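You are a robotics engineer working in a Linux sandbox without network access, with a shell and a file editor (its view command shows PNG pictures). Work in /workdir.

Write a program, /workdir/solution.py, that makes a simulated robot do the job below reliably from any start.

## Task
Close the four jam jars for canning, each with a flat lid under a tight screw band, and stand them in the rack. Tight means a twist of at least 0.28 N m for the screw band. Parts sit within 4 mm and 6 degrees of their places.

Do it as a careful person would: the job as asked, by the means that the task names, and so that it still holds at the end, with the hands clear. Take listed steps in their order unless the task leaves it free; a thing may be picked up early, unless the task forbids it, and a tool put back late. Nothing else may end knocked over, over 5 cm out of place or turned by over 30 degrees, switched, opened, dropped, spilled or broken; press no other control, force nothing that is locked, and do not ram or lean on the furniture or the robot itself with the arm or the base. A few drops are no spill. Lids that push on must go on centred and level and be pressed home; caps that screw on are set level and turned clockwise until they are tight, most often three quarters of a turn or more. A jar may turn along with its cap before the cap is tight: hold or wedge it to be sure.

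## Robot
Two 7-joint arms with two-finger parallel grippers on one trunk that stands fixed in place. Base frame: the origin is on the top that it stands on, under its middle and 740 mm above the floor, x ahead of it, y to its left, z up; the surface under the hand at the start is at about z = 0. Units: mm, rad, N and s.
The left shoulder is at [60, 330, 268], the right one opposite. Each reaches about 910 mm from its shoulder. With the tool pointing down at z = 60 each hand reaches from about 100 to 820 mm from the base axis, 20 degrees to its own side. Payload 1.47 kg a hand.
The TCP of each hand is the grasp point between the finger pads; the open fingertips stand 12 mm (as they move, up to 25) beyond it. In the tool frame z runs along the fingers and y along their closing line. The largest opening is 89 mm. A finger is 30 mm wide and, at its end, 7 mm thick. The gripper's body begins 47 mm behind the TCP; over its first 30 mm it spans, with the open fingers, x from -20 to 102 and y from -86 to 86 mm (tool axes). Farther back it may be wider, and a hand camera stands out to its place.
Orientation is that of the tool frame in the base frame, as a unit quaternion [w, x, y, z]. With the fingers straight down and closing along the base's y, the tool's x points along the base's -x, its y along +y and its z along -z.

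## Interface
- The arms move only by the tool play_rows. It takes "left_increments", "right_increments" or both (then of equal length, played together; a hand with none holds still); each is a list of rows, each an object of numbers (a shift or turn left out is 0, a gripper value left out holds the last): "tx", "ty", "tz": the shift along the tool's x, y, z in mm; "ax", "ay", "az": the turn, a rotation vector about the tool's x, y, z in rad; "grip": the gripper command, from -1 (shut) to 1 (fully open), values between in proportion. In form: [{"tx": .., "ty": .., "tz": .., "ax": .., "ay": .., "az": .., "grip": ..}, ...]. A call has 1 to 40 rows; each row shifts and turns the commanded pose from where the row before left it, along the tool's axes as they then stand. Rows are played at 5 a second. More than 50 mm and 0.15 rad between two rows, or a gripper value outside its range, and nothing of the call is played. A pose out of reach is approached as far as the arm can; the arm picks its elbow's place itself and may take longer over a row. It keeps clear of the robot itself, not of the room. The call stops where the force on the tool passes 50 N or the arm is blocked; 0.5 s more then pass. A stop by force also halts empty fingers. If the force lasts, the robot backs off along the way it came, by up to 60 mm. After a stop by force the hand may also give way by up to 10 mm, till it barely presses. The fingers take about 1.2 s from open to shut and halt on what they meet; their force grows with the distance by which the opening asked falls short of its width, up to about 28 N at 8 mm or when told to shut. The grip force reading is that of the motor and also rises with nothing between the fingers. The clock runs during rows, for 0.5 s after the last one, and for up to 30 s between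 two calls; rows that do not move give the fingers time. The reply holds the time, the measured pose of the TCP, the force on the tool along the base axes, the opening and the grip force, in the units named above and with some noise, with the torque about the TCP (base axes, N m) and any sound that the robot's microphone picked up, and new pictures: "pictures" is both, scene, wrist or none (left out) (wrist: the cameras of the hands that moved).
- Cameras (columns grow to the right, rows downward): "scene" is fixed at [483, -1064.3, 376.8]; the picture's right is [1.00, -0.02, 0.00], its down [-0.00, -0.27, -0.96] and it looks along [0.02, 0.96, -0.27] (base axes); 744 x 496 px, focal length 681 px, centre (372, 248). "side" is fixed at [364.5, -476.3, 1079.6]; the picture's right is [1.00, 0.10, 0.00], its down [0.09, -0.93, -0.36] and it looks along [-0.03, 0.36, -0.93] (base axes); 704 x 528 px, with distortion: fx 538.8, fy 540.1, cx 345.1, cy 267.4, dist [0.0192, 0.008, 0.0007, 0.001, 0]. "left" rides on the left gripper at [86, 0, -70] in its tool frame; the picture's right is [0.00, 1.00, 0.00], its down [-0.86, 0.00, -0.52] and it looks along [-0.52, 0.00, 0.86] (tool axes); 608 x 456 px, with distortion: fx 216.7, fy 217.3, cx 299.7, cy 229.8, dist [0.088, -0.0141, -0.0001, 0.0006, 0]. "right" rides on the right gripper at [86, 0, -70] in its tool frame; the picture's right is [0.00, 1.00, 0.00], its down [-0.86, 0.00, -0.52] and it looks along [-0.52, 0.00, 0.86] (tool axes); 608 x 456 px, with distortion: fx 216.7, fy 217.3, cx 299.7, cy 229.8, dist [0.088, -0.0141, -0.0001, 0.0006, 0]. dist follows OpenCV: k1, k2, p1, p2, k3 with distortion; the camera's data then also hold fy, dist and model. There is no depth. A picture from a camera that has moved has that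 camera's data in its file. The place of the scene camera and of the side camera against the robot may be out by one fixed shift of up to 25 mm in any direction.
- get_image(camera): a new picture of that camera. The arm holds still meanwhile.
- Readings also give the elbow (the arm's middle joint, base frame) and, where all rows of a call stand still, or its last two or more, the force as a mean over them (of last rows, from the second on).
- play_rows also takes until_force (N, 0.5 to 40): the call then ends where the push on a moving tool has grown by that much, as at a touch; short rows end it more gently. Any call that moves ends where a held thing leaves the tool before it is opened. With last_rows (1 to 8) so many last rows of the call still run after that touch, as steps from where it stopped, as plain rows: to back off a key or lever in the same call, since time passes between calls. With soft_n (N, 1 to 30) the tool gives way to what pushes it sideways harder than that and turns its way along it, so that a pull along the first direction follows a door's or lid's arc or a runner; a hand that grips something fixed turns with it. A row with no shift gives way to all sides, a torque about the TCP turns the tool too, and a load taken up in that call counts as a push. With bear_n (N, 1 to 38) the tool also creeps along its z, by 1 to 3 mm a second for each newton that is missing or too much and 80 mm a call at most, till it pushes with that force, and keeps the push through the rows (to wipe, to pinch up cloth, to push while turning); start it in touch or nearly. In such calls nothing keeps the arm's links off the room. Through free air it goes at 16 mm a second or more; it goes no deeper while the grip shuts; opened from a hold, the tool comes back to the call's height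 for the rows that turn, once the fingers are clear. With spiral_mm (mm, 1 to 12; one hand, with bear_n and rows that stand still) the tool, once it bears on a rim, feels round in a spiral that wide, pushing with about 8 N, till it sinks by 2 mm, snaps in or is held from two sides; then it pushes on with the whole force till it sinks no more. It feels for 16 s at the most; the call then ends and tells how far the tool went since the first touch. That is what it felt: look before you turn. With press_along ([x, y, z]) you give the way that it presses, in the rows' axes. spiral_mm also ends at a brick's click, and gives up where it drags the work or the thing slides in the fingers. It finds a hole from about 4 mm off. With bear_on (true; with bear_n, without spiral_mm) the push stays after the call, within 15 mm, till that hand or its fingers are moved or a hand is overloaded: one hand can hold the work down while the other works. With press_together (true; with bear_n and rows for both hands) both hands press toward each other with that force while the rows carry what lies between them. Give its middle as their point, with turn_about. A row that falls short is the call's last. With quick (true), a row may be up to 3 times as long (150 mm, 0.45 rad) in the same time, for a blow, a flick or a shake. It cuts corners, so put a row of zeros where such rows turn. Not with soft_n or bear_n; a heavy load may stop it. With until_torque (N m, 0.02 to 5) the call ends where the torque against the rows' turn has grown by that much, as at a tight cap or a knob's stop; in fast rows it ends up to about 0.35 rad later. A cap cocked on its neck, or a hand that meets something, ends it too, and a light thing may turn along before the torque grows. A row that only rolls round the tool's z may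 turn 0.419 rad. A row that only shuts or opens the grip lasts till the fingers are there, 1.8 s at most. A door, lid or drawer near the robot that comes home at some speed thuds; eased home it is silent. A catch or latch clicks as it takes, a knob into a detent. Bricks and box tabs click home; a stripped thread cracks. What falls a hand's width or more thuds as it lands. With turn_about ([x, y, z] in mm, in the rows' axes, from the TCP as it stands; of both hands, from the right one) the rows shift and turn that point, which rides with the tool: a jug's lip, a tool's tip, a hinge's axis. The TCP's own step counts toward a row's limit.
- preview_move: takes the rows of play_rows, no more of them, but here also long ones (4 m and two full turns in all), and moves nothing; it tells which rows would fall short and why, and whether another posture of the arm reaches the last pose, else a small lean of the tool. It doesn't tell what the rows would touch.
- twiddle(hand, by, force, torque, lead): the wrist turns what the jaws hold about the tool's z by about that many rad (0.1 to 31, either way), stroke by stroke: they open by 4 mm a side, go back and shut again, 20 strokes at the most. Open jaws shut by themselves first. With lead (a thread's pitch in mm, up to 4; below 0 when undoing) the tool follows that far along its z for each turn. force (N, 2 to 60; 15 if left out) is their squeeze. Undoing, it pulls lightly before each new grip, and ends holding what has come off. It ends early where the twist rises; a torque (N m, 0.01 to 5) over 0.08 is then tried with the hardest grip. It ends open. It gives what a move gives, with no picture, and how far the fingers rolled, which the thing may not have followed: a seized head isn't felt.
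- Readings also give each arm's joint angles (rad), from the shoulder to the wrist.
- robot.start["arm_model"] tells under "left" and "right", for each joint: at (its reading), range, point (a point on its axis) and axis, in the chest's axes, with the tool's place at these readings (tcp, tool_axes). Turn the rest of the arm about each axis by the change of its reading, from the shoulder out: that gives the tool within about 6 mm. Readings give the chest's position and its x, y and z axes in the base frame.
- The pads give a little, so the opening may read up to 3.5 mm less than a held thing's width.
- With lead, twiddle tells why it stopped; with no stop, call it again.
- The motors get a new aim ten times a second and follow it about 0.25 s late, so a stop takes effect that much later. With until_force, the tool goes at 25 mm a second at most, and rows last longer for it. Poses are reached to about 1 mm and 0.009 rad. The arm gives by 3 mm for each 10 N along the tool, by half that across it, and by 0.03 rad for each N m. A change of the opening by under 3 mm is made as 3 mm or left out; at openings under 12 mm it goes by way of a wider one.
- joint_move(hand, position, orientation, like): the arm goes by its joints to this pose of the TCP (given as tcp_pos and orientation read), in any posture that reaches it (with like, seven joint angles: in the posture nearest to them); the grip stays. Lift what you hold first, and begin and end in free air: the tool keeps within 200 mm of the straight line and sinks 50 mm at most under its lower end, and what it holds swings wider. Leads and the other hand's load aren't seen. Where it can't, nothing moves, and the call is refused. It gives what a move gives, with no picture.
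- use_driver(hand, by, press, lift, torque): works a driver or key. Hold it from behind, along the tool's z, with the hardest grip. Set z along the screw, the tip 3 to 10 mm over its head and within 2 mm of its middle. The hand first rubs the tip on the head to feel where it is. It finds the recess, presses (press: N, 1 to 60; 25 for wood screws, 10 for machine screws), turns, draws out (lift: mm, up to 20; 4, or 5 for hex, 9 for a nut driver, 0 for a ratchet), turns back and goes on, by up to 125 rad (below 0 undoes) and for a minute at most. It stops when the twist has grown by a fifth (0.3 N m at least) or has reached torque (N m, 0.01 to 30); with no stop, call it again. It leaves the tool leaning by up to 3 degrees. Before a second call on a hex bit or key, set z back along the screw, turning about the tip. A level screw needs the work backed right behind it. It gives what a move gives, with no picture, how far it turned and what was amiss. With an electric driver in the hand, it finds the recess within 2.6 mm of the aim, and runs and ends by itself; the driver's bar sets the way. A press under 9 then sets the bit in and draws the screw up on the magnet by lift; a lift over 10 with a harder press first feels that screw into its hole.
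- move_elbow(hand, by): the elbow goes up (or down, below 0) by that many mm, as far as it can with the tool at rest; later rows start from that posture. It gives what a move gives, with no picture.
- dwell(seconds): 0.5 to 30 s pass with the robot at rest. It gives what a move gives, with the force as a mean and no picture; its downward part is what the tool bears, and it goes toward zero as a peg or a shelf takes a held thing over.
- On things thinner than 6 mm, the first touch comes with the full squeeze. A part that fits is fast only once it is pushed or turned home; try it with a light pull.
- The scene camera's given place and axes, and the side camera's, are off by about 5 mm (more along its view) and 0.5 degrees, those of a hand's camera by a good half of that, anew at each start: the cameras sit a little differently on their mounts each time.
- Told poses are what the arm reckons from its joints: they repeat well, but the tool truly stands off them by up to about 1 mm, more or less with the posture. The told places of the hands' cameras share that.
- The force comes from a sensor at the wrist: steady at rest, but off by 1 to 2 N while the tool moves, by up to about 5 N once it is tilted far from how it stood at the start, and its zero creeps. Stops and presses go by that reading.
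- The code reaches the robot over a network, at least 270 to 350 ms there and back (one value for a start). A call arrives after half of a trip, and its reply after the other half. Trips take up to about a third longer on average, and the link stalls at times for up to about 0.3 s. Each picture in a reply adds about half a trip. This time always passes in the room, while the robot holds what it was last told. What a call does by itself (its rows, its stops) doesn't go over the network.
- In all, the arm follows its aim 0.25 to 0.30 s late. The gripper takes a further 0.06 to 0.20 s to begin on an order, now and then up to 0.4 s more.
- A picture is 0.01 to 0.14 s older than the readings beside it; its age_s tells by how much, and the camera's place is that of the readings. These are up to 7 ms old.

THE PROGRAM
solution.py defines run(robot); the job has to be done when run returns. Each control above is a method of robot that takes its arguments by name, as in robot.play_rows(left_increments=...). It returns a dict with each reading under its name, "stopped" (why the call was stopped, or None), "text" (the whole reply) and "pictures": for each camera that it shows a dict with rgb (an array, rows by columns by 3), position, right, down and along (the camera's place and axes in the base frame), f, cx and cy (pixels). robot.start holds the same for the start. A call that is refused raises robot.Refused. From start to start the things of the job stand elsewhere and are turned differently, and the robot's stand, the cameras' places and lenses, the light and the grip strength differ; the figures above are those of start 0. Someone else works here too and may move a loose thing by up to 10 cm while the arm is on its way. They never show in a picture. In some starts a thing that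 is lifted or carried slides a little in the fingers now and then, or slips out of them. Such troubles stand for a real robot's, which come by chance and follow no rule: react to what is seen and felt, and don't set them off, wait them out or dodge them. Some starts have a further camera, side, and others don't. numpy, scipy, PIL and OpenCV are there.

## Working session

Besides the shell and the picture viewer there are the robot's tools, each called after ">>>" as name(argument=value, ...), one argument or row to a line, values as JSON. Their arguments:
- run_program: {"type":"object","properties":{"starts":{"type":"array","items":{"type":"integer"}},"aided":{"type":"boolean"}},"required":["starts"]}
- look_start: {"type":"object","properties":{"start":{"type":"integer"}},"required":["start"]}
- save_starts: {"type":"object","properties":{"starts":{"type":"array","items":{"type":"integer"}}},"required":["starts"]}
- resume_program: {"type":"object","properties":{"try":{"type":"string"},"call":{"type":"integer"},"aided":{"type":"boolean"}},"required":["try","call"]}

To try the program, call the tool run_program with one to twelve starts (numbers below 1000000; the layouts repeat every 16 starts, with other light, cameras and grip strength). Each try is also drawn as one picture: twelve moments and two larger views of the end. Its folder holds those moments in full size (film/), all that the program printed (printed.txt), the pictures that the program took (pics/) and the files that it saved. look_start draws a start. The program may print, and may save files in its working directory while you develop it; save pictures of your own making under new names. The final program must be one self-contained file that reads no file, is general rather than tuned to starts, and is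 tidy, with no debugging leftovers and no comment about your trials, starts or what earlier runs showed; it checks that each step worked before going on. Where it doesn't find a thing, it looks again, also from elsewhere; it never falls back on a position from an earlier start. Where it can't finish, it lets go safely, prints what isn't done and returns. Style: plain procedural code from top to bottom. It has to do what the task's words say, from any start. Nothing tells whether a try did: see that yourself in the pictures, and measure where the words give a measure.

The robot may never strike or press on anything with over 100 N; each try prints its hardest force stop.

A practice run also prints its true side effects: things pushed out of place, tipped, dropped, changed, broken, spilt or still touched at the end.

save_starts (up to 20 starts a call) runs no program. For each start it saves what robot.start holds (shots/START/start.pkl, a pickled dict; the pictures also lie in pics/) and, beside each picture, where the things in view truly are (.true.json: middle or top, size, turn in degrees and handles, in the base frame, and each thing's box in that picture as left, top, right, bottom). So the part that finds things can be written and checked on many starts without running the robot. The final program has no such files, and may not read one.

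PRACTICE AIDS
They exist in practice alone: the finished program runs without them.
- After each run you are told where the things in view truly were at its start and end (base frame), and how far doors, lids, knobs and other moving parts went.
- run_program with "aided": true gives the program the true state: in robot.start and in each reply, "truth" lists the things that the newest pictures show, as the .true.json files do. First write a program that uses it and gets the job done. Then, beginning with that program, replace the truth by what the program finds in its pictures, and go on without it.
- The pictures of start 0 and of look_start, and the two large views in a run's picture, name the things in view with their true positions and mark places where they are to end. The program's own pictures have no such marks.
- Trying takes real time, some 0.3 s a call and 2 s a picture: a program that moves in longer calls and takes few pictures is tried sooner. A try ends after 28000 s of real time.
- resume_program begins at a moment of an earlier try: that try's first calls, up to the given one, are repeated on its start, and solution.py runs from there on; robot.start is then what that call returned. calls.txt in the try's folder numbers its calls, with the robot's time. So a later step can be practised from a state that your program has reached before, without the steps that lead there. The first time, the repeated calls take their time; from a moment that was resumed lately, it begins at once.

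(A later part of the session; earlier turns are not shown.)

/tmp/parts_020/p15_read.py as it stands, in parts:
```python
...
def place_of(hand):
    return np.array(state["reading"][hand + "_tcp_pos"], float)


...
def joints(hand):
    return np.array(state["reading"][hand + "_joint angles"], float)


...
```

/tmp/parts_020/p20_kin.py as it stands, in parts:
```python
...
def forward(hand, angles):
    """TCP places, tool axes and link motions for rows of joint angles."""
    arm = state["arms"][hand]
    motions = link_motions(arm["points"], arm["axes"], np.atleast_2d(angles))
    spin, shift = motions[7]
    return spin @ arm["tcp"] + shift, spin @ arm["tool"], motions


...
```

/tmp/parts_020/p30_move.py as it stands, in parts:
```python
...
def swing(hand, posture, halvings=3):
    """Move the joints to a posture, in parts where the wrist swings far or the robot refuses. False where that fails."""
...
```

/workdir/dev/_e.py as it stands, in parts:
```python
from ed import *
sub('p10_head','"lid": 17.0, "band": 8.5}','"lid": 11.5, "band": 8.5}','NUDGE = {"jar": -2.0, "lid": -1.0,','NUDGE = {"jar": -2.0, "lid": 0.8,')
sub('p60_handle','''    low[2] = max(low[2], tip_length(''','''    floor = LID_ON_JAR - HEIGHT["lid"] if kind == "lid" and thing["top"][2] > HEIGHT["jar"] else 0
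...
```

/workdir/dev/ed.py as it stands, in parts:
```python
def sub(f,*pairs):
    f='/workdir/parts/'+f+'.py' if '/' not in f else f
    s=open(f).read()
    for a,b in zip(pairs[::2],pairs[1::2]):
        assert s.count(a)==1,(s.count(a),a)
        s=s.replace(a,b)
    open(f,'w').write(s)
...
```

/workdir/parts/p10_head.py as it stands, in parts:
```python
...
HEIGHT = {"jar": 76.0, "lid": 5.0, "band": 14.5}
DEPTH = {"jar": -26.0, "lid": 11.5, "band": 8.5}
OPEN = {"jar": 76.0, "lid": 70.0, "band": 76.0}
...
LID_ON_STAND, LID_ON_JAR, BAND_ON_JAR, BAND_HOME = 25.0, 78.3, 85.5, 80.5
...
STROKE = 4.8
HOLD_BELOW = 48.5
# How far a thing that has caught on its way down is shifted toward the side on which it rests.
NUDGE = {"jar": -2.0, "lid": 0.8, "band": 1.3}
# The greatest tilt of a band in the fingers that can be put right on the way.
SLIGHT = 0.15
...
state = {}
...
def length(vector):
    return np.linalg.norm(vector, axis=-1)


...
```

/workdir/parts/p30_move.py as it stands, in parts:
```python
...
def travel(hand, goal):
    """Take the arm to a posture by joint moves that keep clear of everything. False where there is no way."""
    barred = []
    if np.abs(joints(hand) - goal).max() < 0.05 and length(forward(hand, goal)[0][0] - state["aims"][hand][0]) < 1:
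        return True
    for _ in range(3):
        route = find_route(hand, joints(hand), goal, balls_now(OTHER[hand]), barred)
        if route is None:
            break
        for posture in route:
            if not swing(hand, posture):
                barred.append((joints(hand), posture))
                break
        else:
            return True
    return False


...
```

```bash
cd /workdir; cat parts/p60_handle* parts/p90_run*
```

```text
# ---------------------------------------------------------------- taking and putting

def new_hold(thing, lean):
    """How a thing sits in fingers that lean over it: offset is the middle of its top in tool axes."""
    kind, (ahead, _, up) = handle(thing), tool_down(0.0, lean)
    tip = tip_length(2 * RADIUS[kind])
    overlap = tip - DEPTH[kind] - {"jar": 27, "lid": 0, "band": 15}[kind] * abs(np.sin(lean))
    return {"thing": thing, "lean": lean, "offset": tip * UP + overlap * up - 10 * np.sin(lean) * ahead, "fails": 0}


def ways_to(hand, purpose, hold, top):
    """Ways to take, put or screw on a thing so that its top is at a place.

    Each begins with a look. After a miss, the fingers come from another side.
    """
    yaws = bearing(top - state["arms"][hand]["shoulder"]) + np.linspace(-2.9, 2.9, 25)
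    axes = np.array([tool_down(yaw, hold["lean"], yaw) for yaw in yaws])
    low = top - axes @ hold["offset"]
    kind, is_jar = handle(hold["thing"]), hold["thing"]["kind"] == "jar"
    high = low * [1, 1, 0] + HOVER[hold["thing"]["kind"]] * UP
    wide, narrow = OPEN[kind], 2 * RADIUS[kind]
    stages = [(high, axes, wide, hold), ((high + 2 * low) / 3, axes, wide, None), (low, axes, wide, None)]
    if purpose != "take":
        stages.insert(0, (high - (80 if is_jar else 50) * heading(yaws), axes, narrow, hold))
    if purpose == "screw":
        axes = np.array([tool_down(yaw) for yaw in yaws])
        stages += [(low - 4 * UP, axes @ turn(angle * UP), narrow, None) for angle in np.linspace(0, STROKE, 13)[1:]]
        stages.append((low * [1, 1, 0] + HOVER["jar"] * UP, stages[-1][1], narrow, None))
    ways = ways_through(hand, stages, resting(OTHER[hand]), top)
    if (not ways or ways[0]["room"] < 12) and top[0] < 200:
        ways += ways_through(hand, stages, resting(OTHER[hand]), top, UNUSUAL)
    tries = hold["thing"]["tries"]
    return sorted(ways, key=lambda way: way["cost"] + 10 * (tries > 1) * np.cos(2 * yaws[way["choice"]] + 2.4 * tries))


def good_way(hand, purpose, hold, top):
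    ways = ways_to(hand, purpose, hold, top)
    return bool(ways) and ways[0]["room"] > 4


def best_lean(hand, thing):
    """The lean with which a hand best takes a thing and how awkward that is, or None. Failures bring up others."""
    options, rank = [], 0 if thing["upturned"] else thing["tries"] // 2
    for lean in (0.0, 0.2, -0.2, 0.4, -0.4, 0.6, 0.8):
        ways = ways_to(hand, "take", new_hold(thing, lean), thing["top"])
        if ways and ways[0]["room"] > 3:
            options.append((lean, (ways[0]["cost"] - 25).clip(0) / 15 + 2 * abs(lean)))
            if len(options) > rank and options[-1][1] < 2 * abs(lean) + 0.4:
                break
    options.sort(key=lambda option: option[1])
    return options[rank % min(len(options), 3)] if options else None


def can_screw(hand, place):
    return good_way(hand, "screw", new_hold(new_thing("band", place), 0.0), at_height(place, BAND_ON_JAR))


def rows_in_reach(hand, postures):
    """Whether the robot itself sees a way through these postures' poses from where the hand is."""
    places, axes, _ = forward(hand, postures)
    rows = [rows_along(axes[k], places[k + 1] - places[k], turn_vector(axes[k].T @ axes[k + 1]), 1, np.zeros(3))[0]
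            for k in range(len(places) - 1)]
    return "fall short" not in call("preview_move", **{hand + "_increments": rows})["text"]


def enter(hand, ways):
    """Go to the beginning of the best of the ways that the robot accepts. False where there is none."""
    failed = []
    for way in ways:
        if len(failed) < 5 and all(length(way["postures"][0] - posture) > 0.5 for posture in failed):
            if travel(hand, way["postures"][0]) and rows_in_reach(hand, way["postures"]):
                return True
            failed.append(way["postures"][0])
    return False


def approach(hand, purpose, hold, target, top_of):
    """Go and look at a target till the plan fits what is seen. Gives where the held thing's top belongs."""
    rest(OTHER[hand])
    for _ in range(4):
        if not enter(hand, ways_to(hand, purpose, hold, top_of())):
            raise Trouble(f"the {hand} hand cannot get at the place")
        if look(hand, target):
            return top_of()
    raise Trouble("things keep moving")


def weight(hand):
    return -call("dwell", seconds=0.5)[hand + "_mean force"][2]


def lifts_jar(hand):
    """Raise the hand a little and tell by the weight whether a jar comes along."""
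    glide(hand, place_of(hand) + 8 * UP, step=3)
    return weight(hand) - state["holds"][hand]["tare"] > JAR_WEIGHT / 2


def take(hand, thing, lean):
    """Pick a thing up."""
    kind, hold = handle(thing), new_hold(thing, lean)
    thing["tries"] += 1
    if abs(opening_of(hand) - OPEN[kind]) > 3:
        grip(hand, OPEN[kind])
    low = approach(hand, "take", hold, thing, lambda: thing["top"]) - state["aims"][hand][1] @ hold["offset"]
    floor = LID_ON_JAR - HEIGHT["lid"] if kind == "lid" and thing["top"][2] > HEIGHT["jar"] else 0
    low[2] = max(low[2], floor + tip_length(2 * RADIUS[kind]) * np.cos(lean) + 15 * abs(np.sin(lean)) - 0.2)
    if thing["stage"] >= BANDED:
        hold["tare"] = weight(hand)
    if not (slide(hand, low + 35 * UP, until_force=6) and slide(hand, low, step=4, until_force=6)):
        if place_of(hand)[2] > low[2] + 2.5:
            raise Trouble(f"the fingers met something above the {thing['kind']}")
        glide(hand, place_of(hand) + 0.7 * UP)
    hold["width"] = grip(hand, SHUT[kind])
    if not gripping(hand, kind):
        raise Trouble(f"the fingers missed the {thing['kind']}")
    hold["offset"] = (thing["top"] - place_of(hand)) @ axes_of(hand) * [1, 0, 1]
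    state["holds"][hand], thing["tries"] = hold, 0
    if thing["stage"] >= BANDED:
        lift_by_band(hand, thing)
    else:
        rise(hand, HOVER[thing["kind"]])


def level_load(hand, top):
    """Bring the held thing level above a place. Gives the tool's place with the thing's top right there."""
    hold, yaw = state["holds"][hand], bearing(state["aims"][hand][1][:, 0])
    axes = tool_down(yaw, hold["lean"], yaw)
    low = top - axes @ hold["offset"]
    glide(hand, at_height(low, place_of(hand)[2]), axes, step=15)
    return low


def lower(hand, top):
    """Let the held thing down at its place till it touches. Gives how much too high it then stands."""
    hold, low = state["holds"][hand], level_load(hand, top)
    axes = state["aims"][hand][1]
    foot = hold["offset"] - HEIGHT[hold["thing"]["kind"]] * axes[2]
    if slide(hand, low + 9 * UP, step=5, until_force=4):
        drift = (place_of(hand) - low + (axes_of(hand) - axes) @ foot) * [1, 1, 0]
        if slide(hand, low - drift - 9 * UP, step=1.4, until_force=3.5):
            raise Trouble(f"there is nothing under the {hold['thing']['kind']}")
    return place_of(hand)[2] - low[2]


def touch_down(hand, way):
    """Let the held thing sink straight down, by no more than a given way, till it rests on something."""
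    if slide(hand, place_of(hand) - way * UP, step=1.5, until_force=3.5):
        raise Trouble("there is nothing to set the load on")


def resting_side(hand, unloaded):
    """The side on which the held thing rests on something, from the torque under a light push."""
    glide(hand, place_of(hand) - 0.8 * UP)
    side = np.cross(UP, np.subtract(state["reading"][hand + "_torque"], unloaded))
    return side / max(length(side), 0.04)


def let_go(hand):
    """Open the fingers and lift them clear."""
    hold = state["holds"][hand]
    hold["thing"]["top"] = place_of(hand) + axes_of(hand) @ hold["offset"]
    state["holds"][hand] = None
    grip(hand, OPEN[handle(hold["thing"])])
    rise(hand, max(HOVER["lid"], hold["thing"]["top"][2] + 75))


def grip_anew(hand, hold, back=0.0):
    """Let go of a band that is borne from below, roll back, and take it again squarely."""
    place, axes = state["aims"][hand]
    top = place + axes @ (hold["offset"] * [1, 0, 1])
    state["holds"][hand] = None
    grip(hand, OPEN["band"])
    glide(hand, top + DEPTH["band"] * UP, tool_down(bearing(axes[:, 0])))
    if back:
        screw(hand, -back, 0.0, 0.3, np.zeros(3))
    hold.update(lean=0.0, offset=DEPTH["band"] * UP, width=grip(hand, SHUT["band"]))
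    state["holds"][hand] = hold
    if not gripping(hand, "band"):
        raise Trouble("the fingers missed the band")


def square_up(hand):
    """Take a band that is borne from below anew if it has shifted in the fingers."""
    hold = state["holds"][hand]
    if abs(hold["lean"]) > 0.025 or length((hold["offset"] - DEPTH["band"] * UP)[::2]) > 2.5:
        grip_anew(hand, hold)


def seat(hand, target, top_of, purpose, leeway):
    """Lower the held thing into its place, looking and aiming anew where it catches. False where it stays out.

    A band that seems to stand too high but lifts its jar has found the thread after all.
    """
    hold, shift = state["holds"][hand], np.zeros(3)
    for _ in range(4):
        top = approach(hand, purpose, hold, target, top_of)
        hold["tare"], unloaded = weight(hand), state["reading"][hand + "_torque"]
        if abs(lower(hand, top + shift)) < leeway:
            return True
        shift = 0.7 * shift + NUDGE[hold["thing"]["kind"]] * resting_side(hand, unloaded)
        if lifts_jar(hand):
            touch_down(hand, 20)
            hold["offset"][2] = place_of(hand)[2] - top[2]
            return True
        rise(hand, HOVER[hold["thing"]["kind"]])
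    return False


def free_spots():
    """Roomy places on the table, which reaches at least as far as what stands on it; the handiest first."""
    shoulders = [state["arms"][hand]["shoulder"] for hand in HANDS]
    feet = np.vstack([shoulders, placed(state["leaflet"], SHEET[:2]), state["footprints"]])
    spots = np.array(list(itertools.product(range(0, 800, 15), range(-600, 601, 15), [0.0])))
    spots = spots[Delaunay(feet[:, :2]).find_simplex(spots[:, :2]) >= 0]
    gaps = np.minimum(clutter_gap(spots), length(spots) - 130)
    reaches = np.array([apart(spots, shoulder) for shoulder in shoulders])
    merits = (np.minimum(gaps, 80) + 0.3 * np.minimum(clutter_gap(spots + 170 * UP), 130)
              - 0.5 * (reaches - 620).clip(0).sum(0) - (300 - reaches).clip(0).sum(0))
    chosen = []
    for k in np.argsort(-merits):
        if gaps[k] > 45 and len(chosen) < 8 and all(apart(spots[k], spot) > 55 for spot in chosen):
            chosen.append(spots[k])
    return chosen


def set_aside(hand):
    """Put the held thing down where, if possible, both hands can work on it."""
    hold = state["holds"][hand]
    thing = hold["thing"]
    height = JAR_TOPS[thing["stage"]] if thing["kind"] == "jar" else HEIGHT[thing["kind"]]
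    best, most = None, -1
    for spot in free_spots():
        top = at_height(spot, height)
        if most < 3 and good_way(hand, "put", hold, top):
            able = [can_screw(h, top) if handle(thing) == "jar" else good_way(h, "take", new_hold(thing, 0.0), top)
                    for h in (hand, OTHER[hand])]
            if able[0] + 2 * able[1] > most:
                best, most = top, able[0] + 2 * able[1]
    if best is None:
        raise Trouble(f"there is no room to put the {thing['kind']} down")
    approach(hand, "put", hold, None, lambda: best)
    if clutter_gap(at_height(best, 0)) < 38 or lower(hand, best) > 10:
        state["stands"].append((at_height(best, HEIGHT["band"]), 20))
        raise Trouble(f"the place for the {thing['kind']} is not free")
    let_go(hand)
    thing.update(top=at_height(thing["top"], height), shifts=thing["shifts"] + 1)


def handovers(hand):
    """Ways for a hand to hold its part out sideways, each with ways for the other hand to come at it head-on."""
    taker, hold = OTHER[hand], state["holds"][hand]
    kind = hold["thing"]["kind"]
    middles = np.array(list(itertools.product(range(260, 561, 75), range(-225, 226, 75), (280.0, 380.0))))
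    costs = apart(middles, np.array([400, 0, 0])) - 3 * np.minimum(clutter_gap(middles), 200)
    for middle, skew in itertools.product(middles[np.argsort(costs)[:30]], (0.0, 0.5, -0.5)):
        side = MIRROR[hand] * np.pi / 2 + skew
        along, axes = heading(side), tool_down(side, np.pi / 2 + hold["lean"], side)[None]
        giving = ways_through(hand, [(middle - axes @ hold["offset"] - back * along, axes, OPEN[kind], hold)
                                     for back in (0, 70)], resting(taker))
        if giving and giving[0]["room"] > 8:
            axes = np.array([tool_down(side, np.pi / 2, side + np.pi) @ turn(roll * UP) for roll in (-np.pi / 2, np.pi / 2)])
            balls, radii, links = arm_balls(hand, giving[0]["postures"][0], OPEN[kind])
            taking = ways_through(taker, [(middle - back * axes[:, :, 2], axes, OPEN[kind], None) for back in (110, 20)],
                                  (balls[:, links < 7], radii[links < 7]))
            if taking and taking[0]["room"] > 8:
                yield giving[:1], taking[:2]


def turn_over(hand):
    """Pass a part that lay upside down to the other hand, which takes it from the far side."""
    taker, hold = OTHER[hand], state["holds"][hand]
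    kind, new = hold["thing"]["kind"], new_hold(hold["thing"], 0.0)
    grip(taker, OPEN[kind])
    for giving, taking in itertools.islice(handovers(hand), 5):
        rest(taker)
        if enter(hand, giving) and enter(taker, taking):
            break
    else:
        raise Trouble("the hands cannot meet")
    outside, axes = state["aims"][taker]
    top = place_of(hand) + axes_of(hand) @ hold["offset"] - HEIGHT[kind] * axes[:, 2]
    if slide(taker, top - axes @ new["offset"], step=5, until_force=6):
        new["width"] = grip(taker, SHUT[kind])
    if not gripping(taker, kind):
        grip(taker, OPEN[kind])
        glide(taker, outside, axes, step=15)
        raise Trouble(f"the {taker} hand missed the {kind}")
    state["holds"].update({hand: None, taker: new})
    hold["thing"]["upturned"] = False
    grip(hand, OPEN[kind])
    glide(hand, place_of(hand) + 70 * axes[:, 2], step=15)


def note_dropped(hand):
    """Note where a thing that has left the fingers is to be looked for; a part may have landed on its jar."""
    thing, state["holds"][hand] = state["holds"][hand]["thing"], None
    thing.update(top=at_height(place_of(hand), levels(thing)[-1]), found=False)
    for jar in lying("jar"):
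        if NEXT_PART.get(jar["stage"]) == thing["kind"] and apart(jar["top"], thing["top"]) < 15:
            forget(thing)
            jar.update(stage=jar["stage"] + 1, found=False, askew=thing["kind"] == "lid")


def make_safe():
    """See what the hands still hold, and lift them clear."""
    call("dwell", seconds=0.5)
    for hand in sorted(HANDS, key=lambda hand: bool(state["holds"][hand])):
        hold = state["holds"][hand]
        state["aims"][hand] = (place_of(hand), axes_of(hand))
        if hold:
            hold["width"] = grip(hand, SHUT[handle(hold["thing"])])
            hold["fails"] += 1
            if not gripping(hand, handle(hold["thing"])):
                note_dropped(hand)
        if not state["holds"][hand] and opening_of(hand) < OPEN["lid"] - 3:
            grip(hand, OPEN["band"])
        with contextlib.suppress(Trouble):
            rise(hand, HOVER["jar"], 10)


def work():
    """Carry on with the job from where it stands till nothing more can be done."""
    make_safe()
    survey([] if state["rests"] else learn_room())
    for _ in range(60):
        if loaded_hands():
            use_load(loaded_hands()[0])
        elif missing() and state["searches"] < SEARCHES:
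            search_again()
        elif open_jars():
            take_next()
        else:
            return check_rack()
    raise Trouble("the job makes no headway")


def leave(robot):
    """Put down whatever is still held, clear the hands and tell what is not done."""
    for attempt in range(4):
        try:
            make_safe()
            for hand in loaded_hands():
                if attempt < 3:
                    set_aside(hand)
                else:
                    touch_down(hand, place_of(hand)[2])
                    let_go(hand)
            break
        except (Trouble, robot.Refused) as trouble:
            print("While clearing the hands:", trouble)
    if len(racked()) < len(RINGS):
        print(f"Not done: {len(RINGS) - len(racked())} of the jars are not closed tight and standing in the rack.")
    else:
        print("All four jars are closed tight and stand in the rack.")


def run(robot):
    state.clear()
    state.update(robot=robot, reading=robot.start, arms={hand: read_arm(robot.start, hand) for hand in HANDS},
                 post=string_balls(POST_CAPSULES), holds=dict.fromkeys(HANDS), mounts={}, rests={}, stands=[],
                 things=[new_thing(kind, np.zeros(3), False) for kind in RADIUS for _ in RINGS], footprints=[],
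                 leaflet=None, wall=None, rack=None, rack_found=False, searches=0, jar=None, busy=None)
    state["aims"] = {hand: (place_of(hand), axes_of(hand)) for hand in HANDS}
    for _ in range(PATIENCE):
        try:
            work()
            break
        except (Trouble, robot.Refused) as trouble:
            print("A step went wrong:", trouble)
            if state["busy"]:
                state["busy"]["fails"] += 1
    leave(robot)
```

```bash
cd /workdir; cat parts/p70_job*
```

```text
# ---------------------------------------------------------------- closing a jar

def put_lid(hand, jar):
    """Lay the held lid on the jar's mouth and see that it lies in the middle."""
    if not seat(hand, jar, lambda: at_height(jar["top"], LID_ON_JAR), "put", 5.5):
        raise Trouble("the lid does not go down onto its jar")
    mouth = at_height(jar["top"], LID_ON_JAR)
    forget(state["holds"][hand]["thing"])
    jar.update(stage=LIDDED, top=mouth)
    let_go(hand)
    pinpoint(snap(hand), jar)
    jar["skew"] = jar["top"] - mouth
    jar["askew"] = length(jar["skew"]) > min(2.5 + jar["fails"] / 2, 3.5)
    if jar["askew"]:
        raise Trouble("the lid lies off centre")


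def lift_lid(hand, jar, lean):
    """Take a lid that does not sit well off its jar again."""
    lid = new_thing("lid", jar["top"])
    take(hand, lid, lean)
    state["things"].append(lid)
    jar.update(stage=BARE, top=at_height(jar["top"] - jar["skew"], JAR_TOPS[BARE]), skew=np.zeros(3))


def run_band_down(hand, jar):
    """Set the held band on the jar, turn it into the thread under a light push and lift the jar by it."""
    hold = state["holds"][hand]
    if not seat(hand, jar, lambda: at_height(jar["top"] - 0.6 * jar["skew"].clip(-2, 2), BAND_ON_JAR), "screw", 2.5):
        jar["askew"] = True
        raise Trouble("the band does not go down over the lid")
    forget(hold["thing"])
    hold.update(thing=jar, fails=0)
    jar.update(stage=BANDED, top=at_height(jar["top"], JAR_TOPS[BANDED]), skew=np.zeros(3))
    square_up(hand)
    glide(hand, place_of(hand) - 2 * UP, tool_down(bearing(axes_of(hand)[:, 0])))
    screw(hand, STROKE, 0.8 * PITCH * STROKE / (2 * np.pi), 0.2, hold["offset"], until_torque=0.2)
    hold["lean"] = 0.0
    lift_by_band(hand, jar)


def lift_by_band(hand, jar):
    """Lift the band; the weight tells whether its thread has taken the jar along."""
    if not lifts_jar(hand):
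        state["holds"][hand]["thing"] = new_thing("band", jar["top"])
        jar.update(stage=LIDDED, top=at_height(jar["top"], LID_ON_JAR))
        raise Trouble("the band has not taken the thread")
    rise(hand, HOVER["jar"])


def meetings(hand):
    """Plans for where a hand waits with its jar, how it turns the band, and how the other comes to hold the glass."""
    holder, hold = OTHER[hand], state["holds"][hand]
    tops = np.array(list(itertools.product(range(240, 561, 60), range(-300, 301, 60), (240.0, 290.0))))
    costs = ((400 - apart(tops, state["arms"][hand]["shoulder"])).clip(0) + 2 * tops[:, 2]
             + np.abs(apart(tops, state["arms"][holder]["shoulder"]) - 560) - 3 * np.minimum(clutter_gap(tops), 150))
    costs += 120 * min(hold["thing"]["fails"], 3) * chance.random(len(tops))
    for tried, top in enumerate(tops[np.argsort(costs)[:70]]):
        yaws = bearing(top - state["arms"][hand]["shoulder"]) + np.linspace(2.0, 2.9, 4)
        axes = np.array([tool_down(yaw) for yaw in yaws])
        places = top - axes @ hold["offset"]
        turning = ways_through(hand, [(places, axes @ turn(angle * UP), OPEN["band"], hold)
                                      for angle in np.linspace(0, STROKE, 13)], resting(holder))
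        if not turning or turning[0]["room"] < 4:
            continue
        sides = bearing(top - state["arms"][holder]["shoulder"]) + np.linspace(-2.0, 2.0, 21)
        axes = np.array([tool_down(side + np.pi, 1.4, side) for side in sides])
        places = top - HOLD_BELOW * UP - 8 * heading(sides)
        middles, radii, links = arm_balls(hand, turning[0]["postures"], OPEN["band"])
        holding = ways_through(holder, [(places - back * axes[:, :, 2], axes, FULL_OPENING, None) for back in (75, 35, 0)],
                               (middles, radii - ARM_GAP * (links == 7)))
        holding = [way for way in holding if way["room"] > 4 and np.abs(way["postures"][:, 5]).min() > 0.3]
        there = turning[0]["postures"][0]
        for way, aside in itertools.product(holding[:8 if tried < 30 else 1], (0.0, 0.8)):
            wait = there - aside * np.eye(7)[0]
            ends, waiting = np.array([state["rests"][holder], way["postures"][0]]), arm_balls(hand, wait, 61, hold)
            if (clearances(hand, wait, 61, hold, resting(holder)).min() > 10
                    and leg_is_clear(hand, np.array([wait, there]), arm_balls(holder, ends[1], FULL_OPENING))
                    and (leg_is_clear(holder, ends, waiting) if tried < 30 else find_route(holder, *ends, waiting) is not None)):
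                yield wait, turning[0], way
                break


def meet(hand):
    """Bring the held jar in front of the other hand's open fingers. Gives the posture from which it came there."""
    holder = OTHER[hand]
    rest(holder)
    if opening_of(holder) < FULL_OPENING - 3:
        grip(holder, FULL_OPENING)
    for wait, turning, holding in itertools.islice(meetings(hand), 5):
        if travel(hand, wait) and enter(holder, [holding]) and enter(hand, [turning]):
            return wait
        rest(holder)
    raise Trouble("the hands cannot meet")


def twist_of(hand):
    """The torque with which the band resists being turned clockwise, as a mean over a few readings."""
    readings = [state["reading"]] + [call("dwell", seconds=0.5) for _ in range(2)]
    return np.mean([reading[hand + "_torque"][2] for reading in readings])


def twist_home(hand, zero):
    """Turn the band of a jar that is held fast till it is tight. Gives the greatest twist that it bore."""
    hold, greatest = state["holds"][hand], 0.0
    for _ in range(4):
        first, part = bearing(axes_of(hand)[:, 0]), STROKE / 3 - 0.15
        if not all(screw(hand, part, PITCH * part / (2 * np.pi), 0.037, hold["offset"], until_torque=0.15)
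                   for _ in range(3)):
            loaded = 0
            for _ in range(12):
                screw(hand, 0.025, 0.0, 0.013, hold["offset"])
                if state["reading"][hand + "_torque"][2] - zero > 0.1:
                    greatest = max(greatest, twist_of(hand) - zero)
                    loaded += 1
                if greatest > FIRM or loaded == 5:
                    break
        if greatest > FIRM:
            break
        grip_anew(hand, hold, (first + 0.2 - bearing(axes_of(hand)[:, 0])) % (2 * np.pi) - 0.2)
    return greatest


def tighten(hand):
    """Give the glass to the other hand to hold, and twist the band tight."""
    holder, hold, wait = OTHER[hand], state["holds"][hand], meet(hand)
    top = place_of(hand) + axes_of(hand) @ hold["offset"]
    look(hand, None)
    if abs(hold["lean"]) > SLIGHT:
        raise Trouble("the jar has tilted in the fingers")
    level_load(hand, top)
    zero, (outside, axes) = twist_of(hand), state["aims"][holder]
    glass = place_of(hand) + axes_of(hand) @ (hold["offset"] * [1, 0, 1]) - HOLD_BELOW * UP
    try:
        if not slide(holder, glass - 8 * heading(bearing(axes[:, 2])), step=5, until_force=6):
            raise Trouble("the holding hand met the jar too early")
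        grip(holder, SHUT["jar"])
        if not gripping(holder, "jar"):
            raise Trouble("the holding hand missed the jar")
        square_up(hand)
        twist = twist_home(hand, zero)
    finally:
        if gripping(holder, "jar") and not gripping(hand, "band"):
            grip_anew(hand, hold)
        grip(holder, FULL_OPENING)
        slide(holder, outside, axes, step=15)
    if twist < 1.1 * TIGHT:
        raise Trouble(f"the band bore only {twist:.2f} N m")
    hold["thing"]["stage"], hold["fails"] = TIGHTENED, 0
    if abs(wait[0] - joints(hand)[0]) > 0.4:
        travel(hand, wait)


def free_ring(hand, hold):
    """An empty ring that the hand reaches, as far from the other arm as can be, or None."""
    rings = [k for k in range(len(RINGS)) if all(apart(ring_top(k), thing["top"]) > 45 for thing in lying())]
    rings.sort(key=lambda k: -apart(ring_top(k), state["arms"][OTHER[hand]]["shoulder"]))
    return next((k for k in rings if good_way(hand, "put", hold, ring_top(k))), None)


def stow(hand, ring):
    """Stand the held jar in a ring of the rack and see that it stands there."""
    jar = state["holds"][hand]["thing"]
    if not seat(hand, "rack", lambda: ring_top(ring), "put", 5.0):
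        raise Trouble("the jar does not go down into its ring")
    let_go(hand)
    look(hand, jar)
    if length(jar["top"] - ring_top(ring)) > 8:
        raise Trouble("the jar does not stand in its ring")
    jar.update(stage=RACKED, ring=ring, top=ring_top(ring))


# ---------------------------------------------------------------- the job

def can_add(hand, hold, jar):
    """Whether a hand that holds a lid or a band in this way can put it on the jar."""
    if hold["thing"]["kind"] == "lid":
        return good_way(hand, "put", hold, jar["top"])
    return abs(hold["lean"]) < SLIGHT and can_screw(hand, jar["top"])


def use_load(hand):
    """Do the next step with what the hand holds; where it cannot, put that down to be taken anew."""
    hold = state["holds"][hand]
    thing = state["busy"] = hold["thing"]
    if hold["fails"] % 3 == 2 and thing["kind"] != "lid":
        return set_aside(hand)
    if thing["upturned"]:
        return turn_over(hand)
    for jar in sorted(lying("jar"), key=lambda jar: (jar["fails"], jar is not state["jar"])):
        if NEXT_PART.get(jar["stage"]) == thing["kind"] and not jar["askew"] and can_add(hand, hold, jar):
            state["busy"] = jar
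            return put_lid(hand, jar) if thing["kind"] == "lid" else run_band_down(hand, jar)
    if thing["stage"] == BANDED and abs(hold["lean"]) < SLIGHT:
        return tighten(hand)
    ring = free_ring(hand, hold) if thing["stage"] == TIGHTENED else None
    return set_aside(hand) if ring is None else stow(hand, ring)


def takers(thing):
    """The hands that can take a thing, each with the lean that it needs and how awkward that is."""
    leans = {hand: best_lean(hand, thing) for hand in HANDS}
    return [(hand, lean[0], lean[1] + abs(apart(thing["top"], state["arms"][hand]["shoulder"]) - 450) / 1000
             + thing["tries"] // 2 * chance.random()) for hand, lean in leans.items() if lean]


def open_jars():
    """The jars on which there is something to do, and for which the next part is at hand."""
    return [jar for jar in lying("jar") if jar["stage"] != RACKED and lying(NEXT_PART.get(jar["stage"]))]


def take_next():
    """Pick up the next part for a jar, or else what has to be moved so that part and jar come together."""
    first = min((jar["fails"] // 2, -jar["stage"]) for jar in open_jars())
    jars = [(jar, [hand for hand in HANDS if can_screw(hand, jar["top"])])
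            for jar in open_jars() if (jar["fails"] // 2, -jar["stage"]) == first]
    jar, workers = min(jars, key=lambda entry: (entry[0] is not state["jar"], len(entry[1])))
    state["jar"] = state["busy"] = jar
    options = takers(new_thing("lid", jar["top"])) if jar["askew"] and jar["stage"] == LIDDED else []
    jar["askew"] = False
    if options:
        hand, lean, _ = min(options, key=lambda option: option[2])
        return lift_lid(hand, jar, lean)
    if jar["stage"] < BANDED:
        kind = NEXT_PART[jar["stage"]]
        for part in lying(kind) if workers else []:
            able = takers(part)
            for hand, lean, effort in able:
                direct = (good_way(hand, "put", new_hold(part, lean), jar["top"]) if kind == "lid"
                          else hand in workers and not lean)
                if direct or kind == "band":
                    cost = (0 if direct else 3 + 2 * part["shifts"]) + 0.5 * sum(not other[1] for other in able)
                    options.append((cost + effort + 2 * part["fails"], hand, part, lean))
    if not options or min(option[0] for option in options) > 8:
        for hand, lean, effort in takers(jar):
            stuck = jar["stage"] >= BANDED and free_ring(hand, new_hold(jar, lean)) is None
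            options.append((8 + effort + 4 * jar["shifts"] + 2 * stuck, hand, jar, lean))
    if not options:
        raise Trouble("neither hand can get at a jar")
    _, hand, thing, lean = min(options, key=lambda option: option[0])
    state["busy"] = thing
    return take(hand, thing, lean)
```

```bash
cd /workdir; cat dev/ed.py; cat dev/sh.sh; cat dev/log.py; cat dev/build.py; ls runs | tail -30; ls runs/020_start111 | head -20; head -40 runs/020_start111/calls.txt
```

```text
def sub(f,*pairs):
    f='/workdir/parts/'+f+'.py' if '/' not in f else f
    s=open(f).read()
    for a,b in zip(pairs[::2],pairs[1::2]):
        assert s.count(a)==1,(s.count(a),a)
        s=s.replace(a,b)
    open(f,'w').write(s)
def redef(f,name,text):
    import re
    f='/workdir/parts/'+f+'.py'; s=open(f).read()
    m=re.search(r'^def '+name+r'\(.*?(?=^def |^# -----|\Z)',s,re.S|re.M)
    s=s[:m.start()]+(text.strip('\n')+'\n\n\n' if text.strip() else '')+s[m.end():]
    open(f,'w').write(s.rstrip('\n')+'\n\n')
tidy(){ sed 's/; the commanded.*//; s/stopped in row/STOP/; s/ play_//; s/(left hand)//; s/(right hand)//; s/the torque grew by the amount asked//' | cut -c1-${1:-170}; }
export OMP_NUM_THREADS=1
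brief(){ for d in "$@"; do echo "== $d $(grep -h 'twist_home' $d/printed.txt | awk '{printf "%.2f ", $3}') lower: $(grep -h '   lower' $d/printed.txt | awk '{printf "%s ", $NF}')"; grep -E "went wrong|MOVED|SLID|CRASH|Error|REFUSED|PREVIEW|Not done|All four|While clear" $d/printed.txt | cut -c1-${W:-200} | uniq -c | head -${N:-12}; done; }

# ================================================================ development wrapper
import time, pickle, traceback
np.set_printoptions(precision=1, suppress=True, linewidth=200)
DEV = {"n": 0, "pic": 0, "ctx": "", "truth": None, "t0": time.time()}
_call = call
def call(control, **a):
    t = time.time(); DEV["n"] += 1
    if state["reading"]["time"] > 2400: raise RuntimeError("time cap")
    h = a.get("hand") or a.get("camera") or ("left" if "left_increments" in a else "right" if "right_increments" in a else DEV.get("h", "left"))
    if h not in HANDS: h = "left"
    DEV["h"] = h
    try: r = _call(control, **a)
    except state["robot"].Refused as e:
        print(f"  [{DEV['n']}] {control} {h[0]} REFUSED {str(e)[:200]}", np.round(a.get("position", 0)), np.round(a.get("like", 0), 2).tolist()); raise
    if control == "preview_move":
        if "fall short" in r["text"]: print(f"  [{DEV['n']}] PREVIEW", r["text"][:300])
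    elif control == "get_image":
        DEV["truth"] = r.get("truth")
        raw = dict(r["pictures"][a["camera"]]); raw["rgb"] = cv2.imencode(".png", raw["rgb"])[1]
        DEV["pic"] += 1
        pickle.dump(dict(raw=raw, camera=a["camera"], reading={k: v for k, v in state["reading"].items() if k not in ("pictures", "truth")}, truth=r.get("truth"), ctx=DEV["ctx"], n=DEV["n"],
                         state={k: state.get(k) for k in ("things", "holds", "rack", "mounts", "leaflet", "wall", "stands")}, target=DEV.get("target")), open(f"p{DEV['pic']:03d}.pkl", "wb"))
        print(f"  [{DEV['n']}] picture p{DEV['pic']:03d} {a['camera']}")
    else:
        rows = a.get(h + "_increments", [])
        what = control[:5] + (f" grip{rows[0]['grip']:.2f}" if rows and "grip" in rows[0] else f" x{len(rows)}" if rows else "") + "".join(f" {k[6:]}{v}" for k, v in a.items() if k.startswith("until"))
        ex = {k: v for k, v in r.items() if k not in DEV["keys"] and k != "truth" and "joints allow" not in k and "mean force" not in k and "stopped in" not in k}
        if control == "joint_move" and np.abs(joints(h) - a["like"]).max() > 0.08: ex["QERR"] = np.round(joints(h) - a["like"], 2).tolist()
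        print(f"  [{DEV['n']}] {h[0]} {what} t={r['time']} p={r[h+'_tcp_pos']} yaw={np.degrees(bearing(axes_of(h)[:,0])):.0f} F={r.get(h+'_mean force') or r[h+'_force']} Tz={r[h+'_torque'][2]} w={r[h+'_gripper_width']} {(r['stopped'] or '').replace('the force on the tool changed by as much as was asked','F')[:110]}", ex or "")
    return r
def _spy(name):
    f = globals()[name]
    def w(*a):
        show = [f"{x['kind']}{x['top']}" if isinstance(x, dict) and "top" in x else len(x) if isinstance(x, (list, dict)) else x for x in a]
        DEV["ctx"] = name
        print(name.upper(), *show, f"(real {time.time() - DEV['t0']:.0f})")
        try: r = f(*a)
        except Trouble as e:
            print("TROUBLE in", name, e); raise
        if r is not None: print("   ->", name, (len(r), state["mounts"]) if isinstance(r, list) else r)
        return r
    globals()[name] = w
for _n in ("take", "put_lid", "run_band_down", "tighten", "twist_home", "stow", "set_aside", "survey", "make_safe", "calibrate", "learn_room", "check_rack", "search_again", "grip_anew", "lift_lid", "note_dropped", "turn_over"):
    if _n in globals(): _spy(_n)
_lower = lower
def lower(hand, top, **k):
    r = _lower(hand, top, **k); print(f"   lower {top} -> {r:.1f}"); return r
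def _true(near, reach=45):
    return [(t["name"].split()[-1], t["centre"], t["tilt"], t["yaw"]) for t in DEV["truth"] or [] if t["name"].split()[-1] in RADIUS and apart(np.array(t["centre"]), near) < reach]
_look = look
def look(hand, target):
    DEV["target"] = target; before = [(t, t["top"].copy()) for t in lying()]; r = _look(hand, target)
    for t, top in before:
        if length(t["top"] - top) > 8: print("   MOVED", t["kind"], top, t["top"], _true(t["top"]))
    if not r: print("   NOTCALM")
    return r
_pinpoint = pinpoint
def pinpoint(picture, thing):
    top = thing["top"].copy(); r = _pinpoint(picture, thing); print("   pin", thing["kind"] + " UPTURNED" * thing["upturned"], thing["top"], "by", thing["top"] - top, _true(thing["top"], 20)); return r
_check_hold = check_hold
def check_hold(hand, picture):
    h = state["holds"][hand]; o = h["offset"].copy(); l = h["lean"]; r = _check_hold(hand, picture)
    print("   SLID" if length(h["offset"] - o) > 2.8 or abs(h["lean"] - l) > 0.03 else "   hold", h["offset"], "by", h["offset"] - o, f"lean {h['lean']:.3f}", [(k, (np.array(c) - place_of(hand)) @ axes_of(hand), t, y) for k, c, t, y in _true(place_of(hand), 30) if c[2] > 95]); return r
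_take_stock = take_stock
def take_stock(pictures):
    m = missing(); _take_stock(pictures); print("   STOCK missing", len(missing()), *[f"{t['kind']}{t['stage'] or ''}{t['top'].round().astype(int).tolist()}" for t in m if t["found"]], "rack", state["rack"])
_resting_side = resting_side
def resting_side(hand, unloaded):
    r = _resting_side(hand, unloaded); print("   SIDE", np.round(r[:2], 2).tolist(), "torque", np.subtract(state["reading"][hand + "_torque"], unloaded).round(2).tolist(), state["reading"][hand + "_force"]); return r
_run = run
def run(robot):
    DEV["keys"] = set(robot.start)
    pickle.dump(robot.start, open("start.pkl", "wb"))
    try: _run(robot)
    except Exception: print("CRASH", traceback.format_exc())
    print(f"END real {time.time() - DEV['t0']:.0f}")
    print(" " * 2500)
import sys,glob,re
src='\n\n\n'.join(open(f).read().strip('\n') for f in sorted(glob.glob('/workdir/parts/p*.py')))+'\n'
for m in sys.argv[1:]:
    if m=='aided':
        sys.path.insert(0,'/workdir/dev'); from off import *
        W=[]
        for s in range(16):
            T=truth(s); L,(n,o),_=true_room(T)
            W.append(dict(leaflet=L.tolist(),wall=(n.tolist(),float(o)),rack=true_rack(T).tolist(),things=[(t['kind'],t['top'].tolist()) for t in true_things(T)]))
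        src+='WORLDS='+repr(W)+'\n'
    src+=open(f'/workdir/dev/{m}.py').read()
open('/workdir/solution.py','w').write(src); compile(src,'s','exec'); print(src.count('\n'),'lines')
013_start70
013_start75
013_start77
014_start81
014_start83
014_start87
014_start88
014_start89
014_start90
014_start92
014_start94
015_start0
015_start2
015_start3
015_start6
016_start6
017_start6
018_start6
019_start6
020_start100
020_start101
020_start102
020_start107
020_start109
020_start111
020_start96
020_start99
021_start15
021_start4
021_start6
calls.txt
film
film.png
p001.pkl
p002.pkl
p003.pkl
p004.pkl
p005.pkl
p006.pkl
p007.pkl
p008.pkl
p009.pkl
p010.pkl
p011.pkl
p012.pkl
p013.pkl
p014.pkl
p015.pkl
p016.pkl
p017.pkl
1 1.2 s dwell
2 2.4 s move_elbow
3 3.7 s play_rows
4 4.9 s move_elbow
5 5.9 s play_rows
6 7.3 s play_rows
7 7.6 s get_image
8 10.2 s play_rows
9 10.6 s get_image
10 13.3 s play_rows
11 13.6 s get_image
12 15.0 s play_rows
13 15.3 s get_image
14 18.0 s play_rows
15 18.4 s get_image
16 21.1 s play_rows
17 21.4 s get_image
18 26.6 s joint_move
19 28.5 s joint_move
20 28.9 s get_image
21 32.6 s joint_move
22 32.9 s get_image
23 36.6 s joint_move
24 37.0 s get_image
25 41.0 s joint_move
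26 41.4 s get_image
27 44.3 s joint_move
28 44.7 s get_image
29 47.7 s joint_move
30 48.0 s get_image
31 51.0 s joint_move
32 51.4 s get_image
33 55.5 s joint_move
34 58.1 s joint_move
35 60.5 s joint_move
36 60.8 s get_image
37 63.8 s joint_move
38 64.1 s get_image
39 67.2 s joint_move
40 67.5 s get_image
```

```bash
cd /workdir/dev; cat > e12.py <<'EOF'
from ed import *
sub('p10_head','"lid": 11.5','"lid": 17.0','"lid": 0.8, "band": 1.3','"lid": -1.0, "band": 1.3')
sub('p60_handle','''    floor = LID_ON_JAR - HEIGHT["lid"] if kind == "lid" and thing["top"][2] > HEIGHT["jar"] else 0
''','','floor + tip_length','tip_length')
EOF
python e12.py; diff -r ../parts /tmp/parts_020; python build.py log
cat > t_speed.py <<'EOF'
import re,glob,numpy as np
rows=[]
for f in glob.glob('/workdir/runs/020_*/printed.txt'):
    last={};t0=0
    for l in open(f):
        m=re.match(r'\s+\[(\d+)\] (l|r) (\w+).*? t=([\d.]+) p=\[(.*?)\]',l)
        if 'picture' in l: t0+=0.35
        if not m: continue
        p=np.array(eval(m[5]));t=float(m[4])
        if m[3]=='joint' and m[2] in last: rows.append((np.linalg.norm(p-last[m[2]]),t-t0))
        last[m[2]]=p;t0=t
r=np.array(rows)
for a in range(0,800,50):
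    s=r[(r[:,0]>=a)&(r[:,0]<a+50)]
    if len(s): print(a,len(s),np.percentile(s[:,1],[0,10,50]).round(1))
EOF
python t_speed.py; grep -n -B6 -A3 "slipped" ../runs/020_start111/printed.txt | cut -c1-230 | head -50
```

```text
diff -r ../parts/p10_head.py /tmp/parts_020/p10_head.py
36,38c36
< PITCH, JAR_WEIGHT = 4.7, 2.3
< # The twist that a band has to bear, and the one that is aimed at.
< TIGHT, FIRM = 0.28, 0.41
---
> PITCH, TIGHT, JAR_WEIGHT = 4.7, 0.28, 2.3
diff -r ../parts/p70_job.py /tmp/parts_020/p70_job.py
107c107
<     for _ in range(4):
---
>     for _ in range(3):
117c117
<                 if greatest > FIRM or loaded == 5:
---
>                 if greatest > 1.45 * TIGHT or loaded == 5:
119c119
<         if greatest > FIRM:
---
>         if greatest > 1.2 * TIGHT:
148c148
<     if twist < 1.1 * TIGHT:
---
>     if twist < 1.05 * TIGHT:
1923 lines
0 124 [1.3 1.5 3. ]
50 67 [1.3 1.4 1.7]
100 144 [1.3 1.4 1.7]
150 112 [1.3 1.6 1.9]
200 54 [1.5 1.8 2.2]
250 65 [1.7 2.  2.6]
300 89 [1.7 2.  2.7]
350 58 [1.6 2.1 3. ]
400 47 [1.5 2.3 2.7]
450 32 [2.3 2.5 3.3]
500 25 [2.2 2.7 3.3]
550 15 [2.6 2.7 3. ]
600 13 [2.5 2.6 3.3]
650 2 [2.6 2.7 3.2]
700 1 [5.9 5.9 5.9]
150-  [126] l play_ x2 force6 t=253.0 p=[691.3, 48.7, 77.7] yaw=-79 F=[-0.2, -0.2, -0.4] Tz=0.02 w=70.1  
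151-  [127] l play_ x9 force6 t=255.6 p=[691.2, 48.4, 41.9] yaw=-79 F=[0.1, -0.1, 0.0] Tz=0.01 w=70.1  
152-  [128] l play_ grip0.12 t=257.5 p=[691.1, 48.4, 42.9] yaw=-79 F=[0.07, -0.22, 0.86] Tz=0.02 w=51.8  
153-  [129] l play_ x5 t=259.4 p=[691.1, 48.2, 134.8] yaw=-79 F=[-0.1, -0.8, -0.7] Tz=0.01 w=51.8  
154-PUT_LID left jar[ 356. -156.   76.] (real 464)
155-  [130] l joint t=261.8 p=[341.0, -114.2, 136.5] yaw=-59 F=[-0.2, 0.1, -0.2] Tz=0.01 w=49.6 stopped (left hand): the held thing left the tool; the commanded pose is now the measured one {'stopped (left hand)': 'the held thing 
156:TROUBLE in put_lid the lid slipped in the left hand
157:A step went wrong: the lid slipped in the left hand
158-MAKE_SAFE (real 468)
159-  [131] l dwell t=263.2 p=[340.9, -114.2, 136.6] yaw=-59 F=[0.02, -0.37, -0.29] Tz=0.01 w=49.6  
160-  [132] l play_ grip0.12 t=264.2 p=[340.9, -114.2, 136.6] yaw=-59 F=[0.01, -0.36, -0.3] Tz=0.01 w=49.6  
--
177-  [145] l play_ x3 force6 t=291.4 p=[144.3, -77.3, 60.8] yaw=-51 F=[0.2, 0.0, -0.2] Tz=0.02 w=69.4  
178-  [146] l play_ x9 force6 t=294.1 p=[145.0, -77.7, 25.2] yaw=-51 F=[0.0, -0.2, 0.0] Tz=0.01 w=69.4  
179-  [147] l play_ grip0.12 t=295.8 p=[145.1, -77.5, 25.3] yaw=-51 F=[0.05, -0.17, 0.25] Tz=0.02 w=52.5  
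180-  [148] l play_ x6 t=297.9 p=[144.9, -77.6, 135.7] yaw=-51 F=[0.4, -0.7, -0.1] Tz=0.01 w=52.5  
181-PUT_LID left jar[566. 144.  76.] (real 508)
182-  [149] l joint t=299.9 p=[479.1, 100.8, 136.1] yaw=-24 F=[3.0, 4.1, -0.8] Tz=0.0 w=49.9 stopped (left hand): the held thing left the tool; the commanded pose is now the measured one {'stopped (left hand)': 'the held thing lef
183:TROUBLE in put_lid the lid slipped in the left hand
184:A step went wrong: the lid slipped in the left hand
185-MAKE_SAFE (real 511)
186-  [150] l dwell t=301.2 p=[472.0, 89.6, 136.4] yaw=-25 F=[0.01, -0.52, -0.3] Tz=0.02 w=49.9  
187-  [151] l play_ grip0.12 t=302.2 p=[472.1, 89.5, 136.4] yaw=-25 F=[0.16, -0.55, -0.3] Tz=0.01 w=49.9  
```

```bash
cd /workdir/dev; cat > e13.py <<'EOF'
from ed import *
sub('p30_move','''        for posture in route:
            if not swing(hand, posture):
''','''        for posture in route:
            way = length(forward(hand, posture)[0][0] - place_of(hand)) if state["holds"][hand] else 0
            if not all(swing(hand, step) for step in np.linspace(joints(hand), posture, int(way / CARRY_LEG) + 2)[1:]):
''')
sub('p10_head','''HOLD_BELOW = 48.5
''','''HOLD_BELOW = 48.5
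# Loads travel in legs of this length at most, which keeps their speed low.
CARRY_LEG = 90.0
''')
EOF
python e13.py; python build.py log; source sh.sh; timeout 500 python fake.py 0 1 2>&1 | tail -5
```

```text
1926 lines
    L:lid(690,48) >(611,171) L:band(221,-19) >screw >T >rack
    R:lid(110,48) >(226,-135) R:band(800,-108)@0.4 >ASIDE R:band(464,-90) >screw >T >rack
    R:lid(690,-48) >(354,-151) L:band(839,33)@0.6 >ASIDE R:band(209,0) >screw >T >rack
    L:lid(110,-48) >(589,-85) L:band(-2,206)@0.6 >ASIDE R:band(359,-134) >screw >T >rack
   
```

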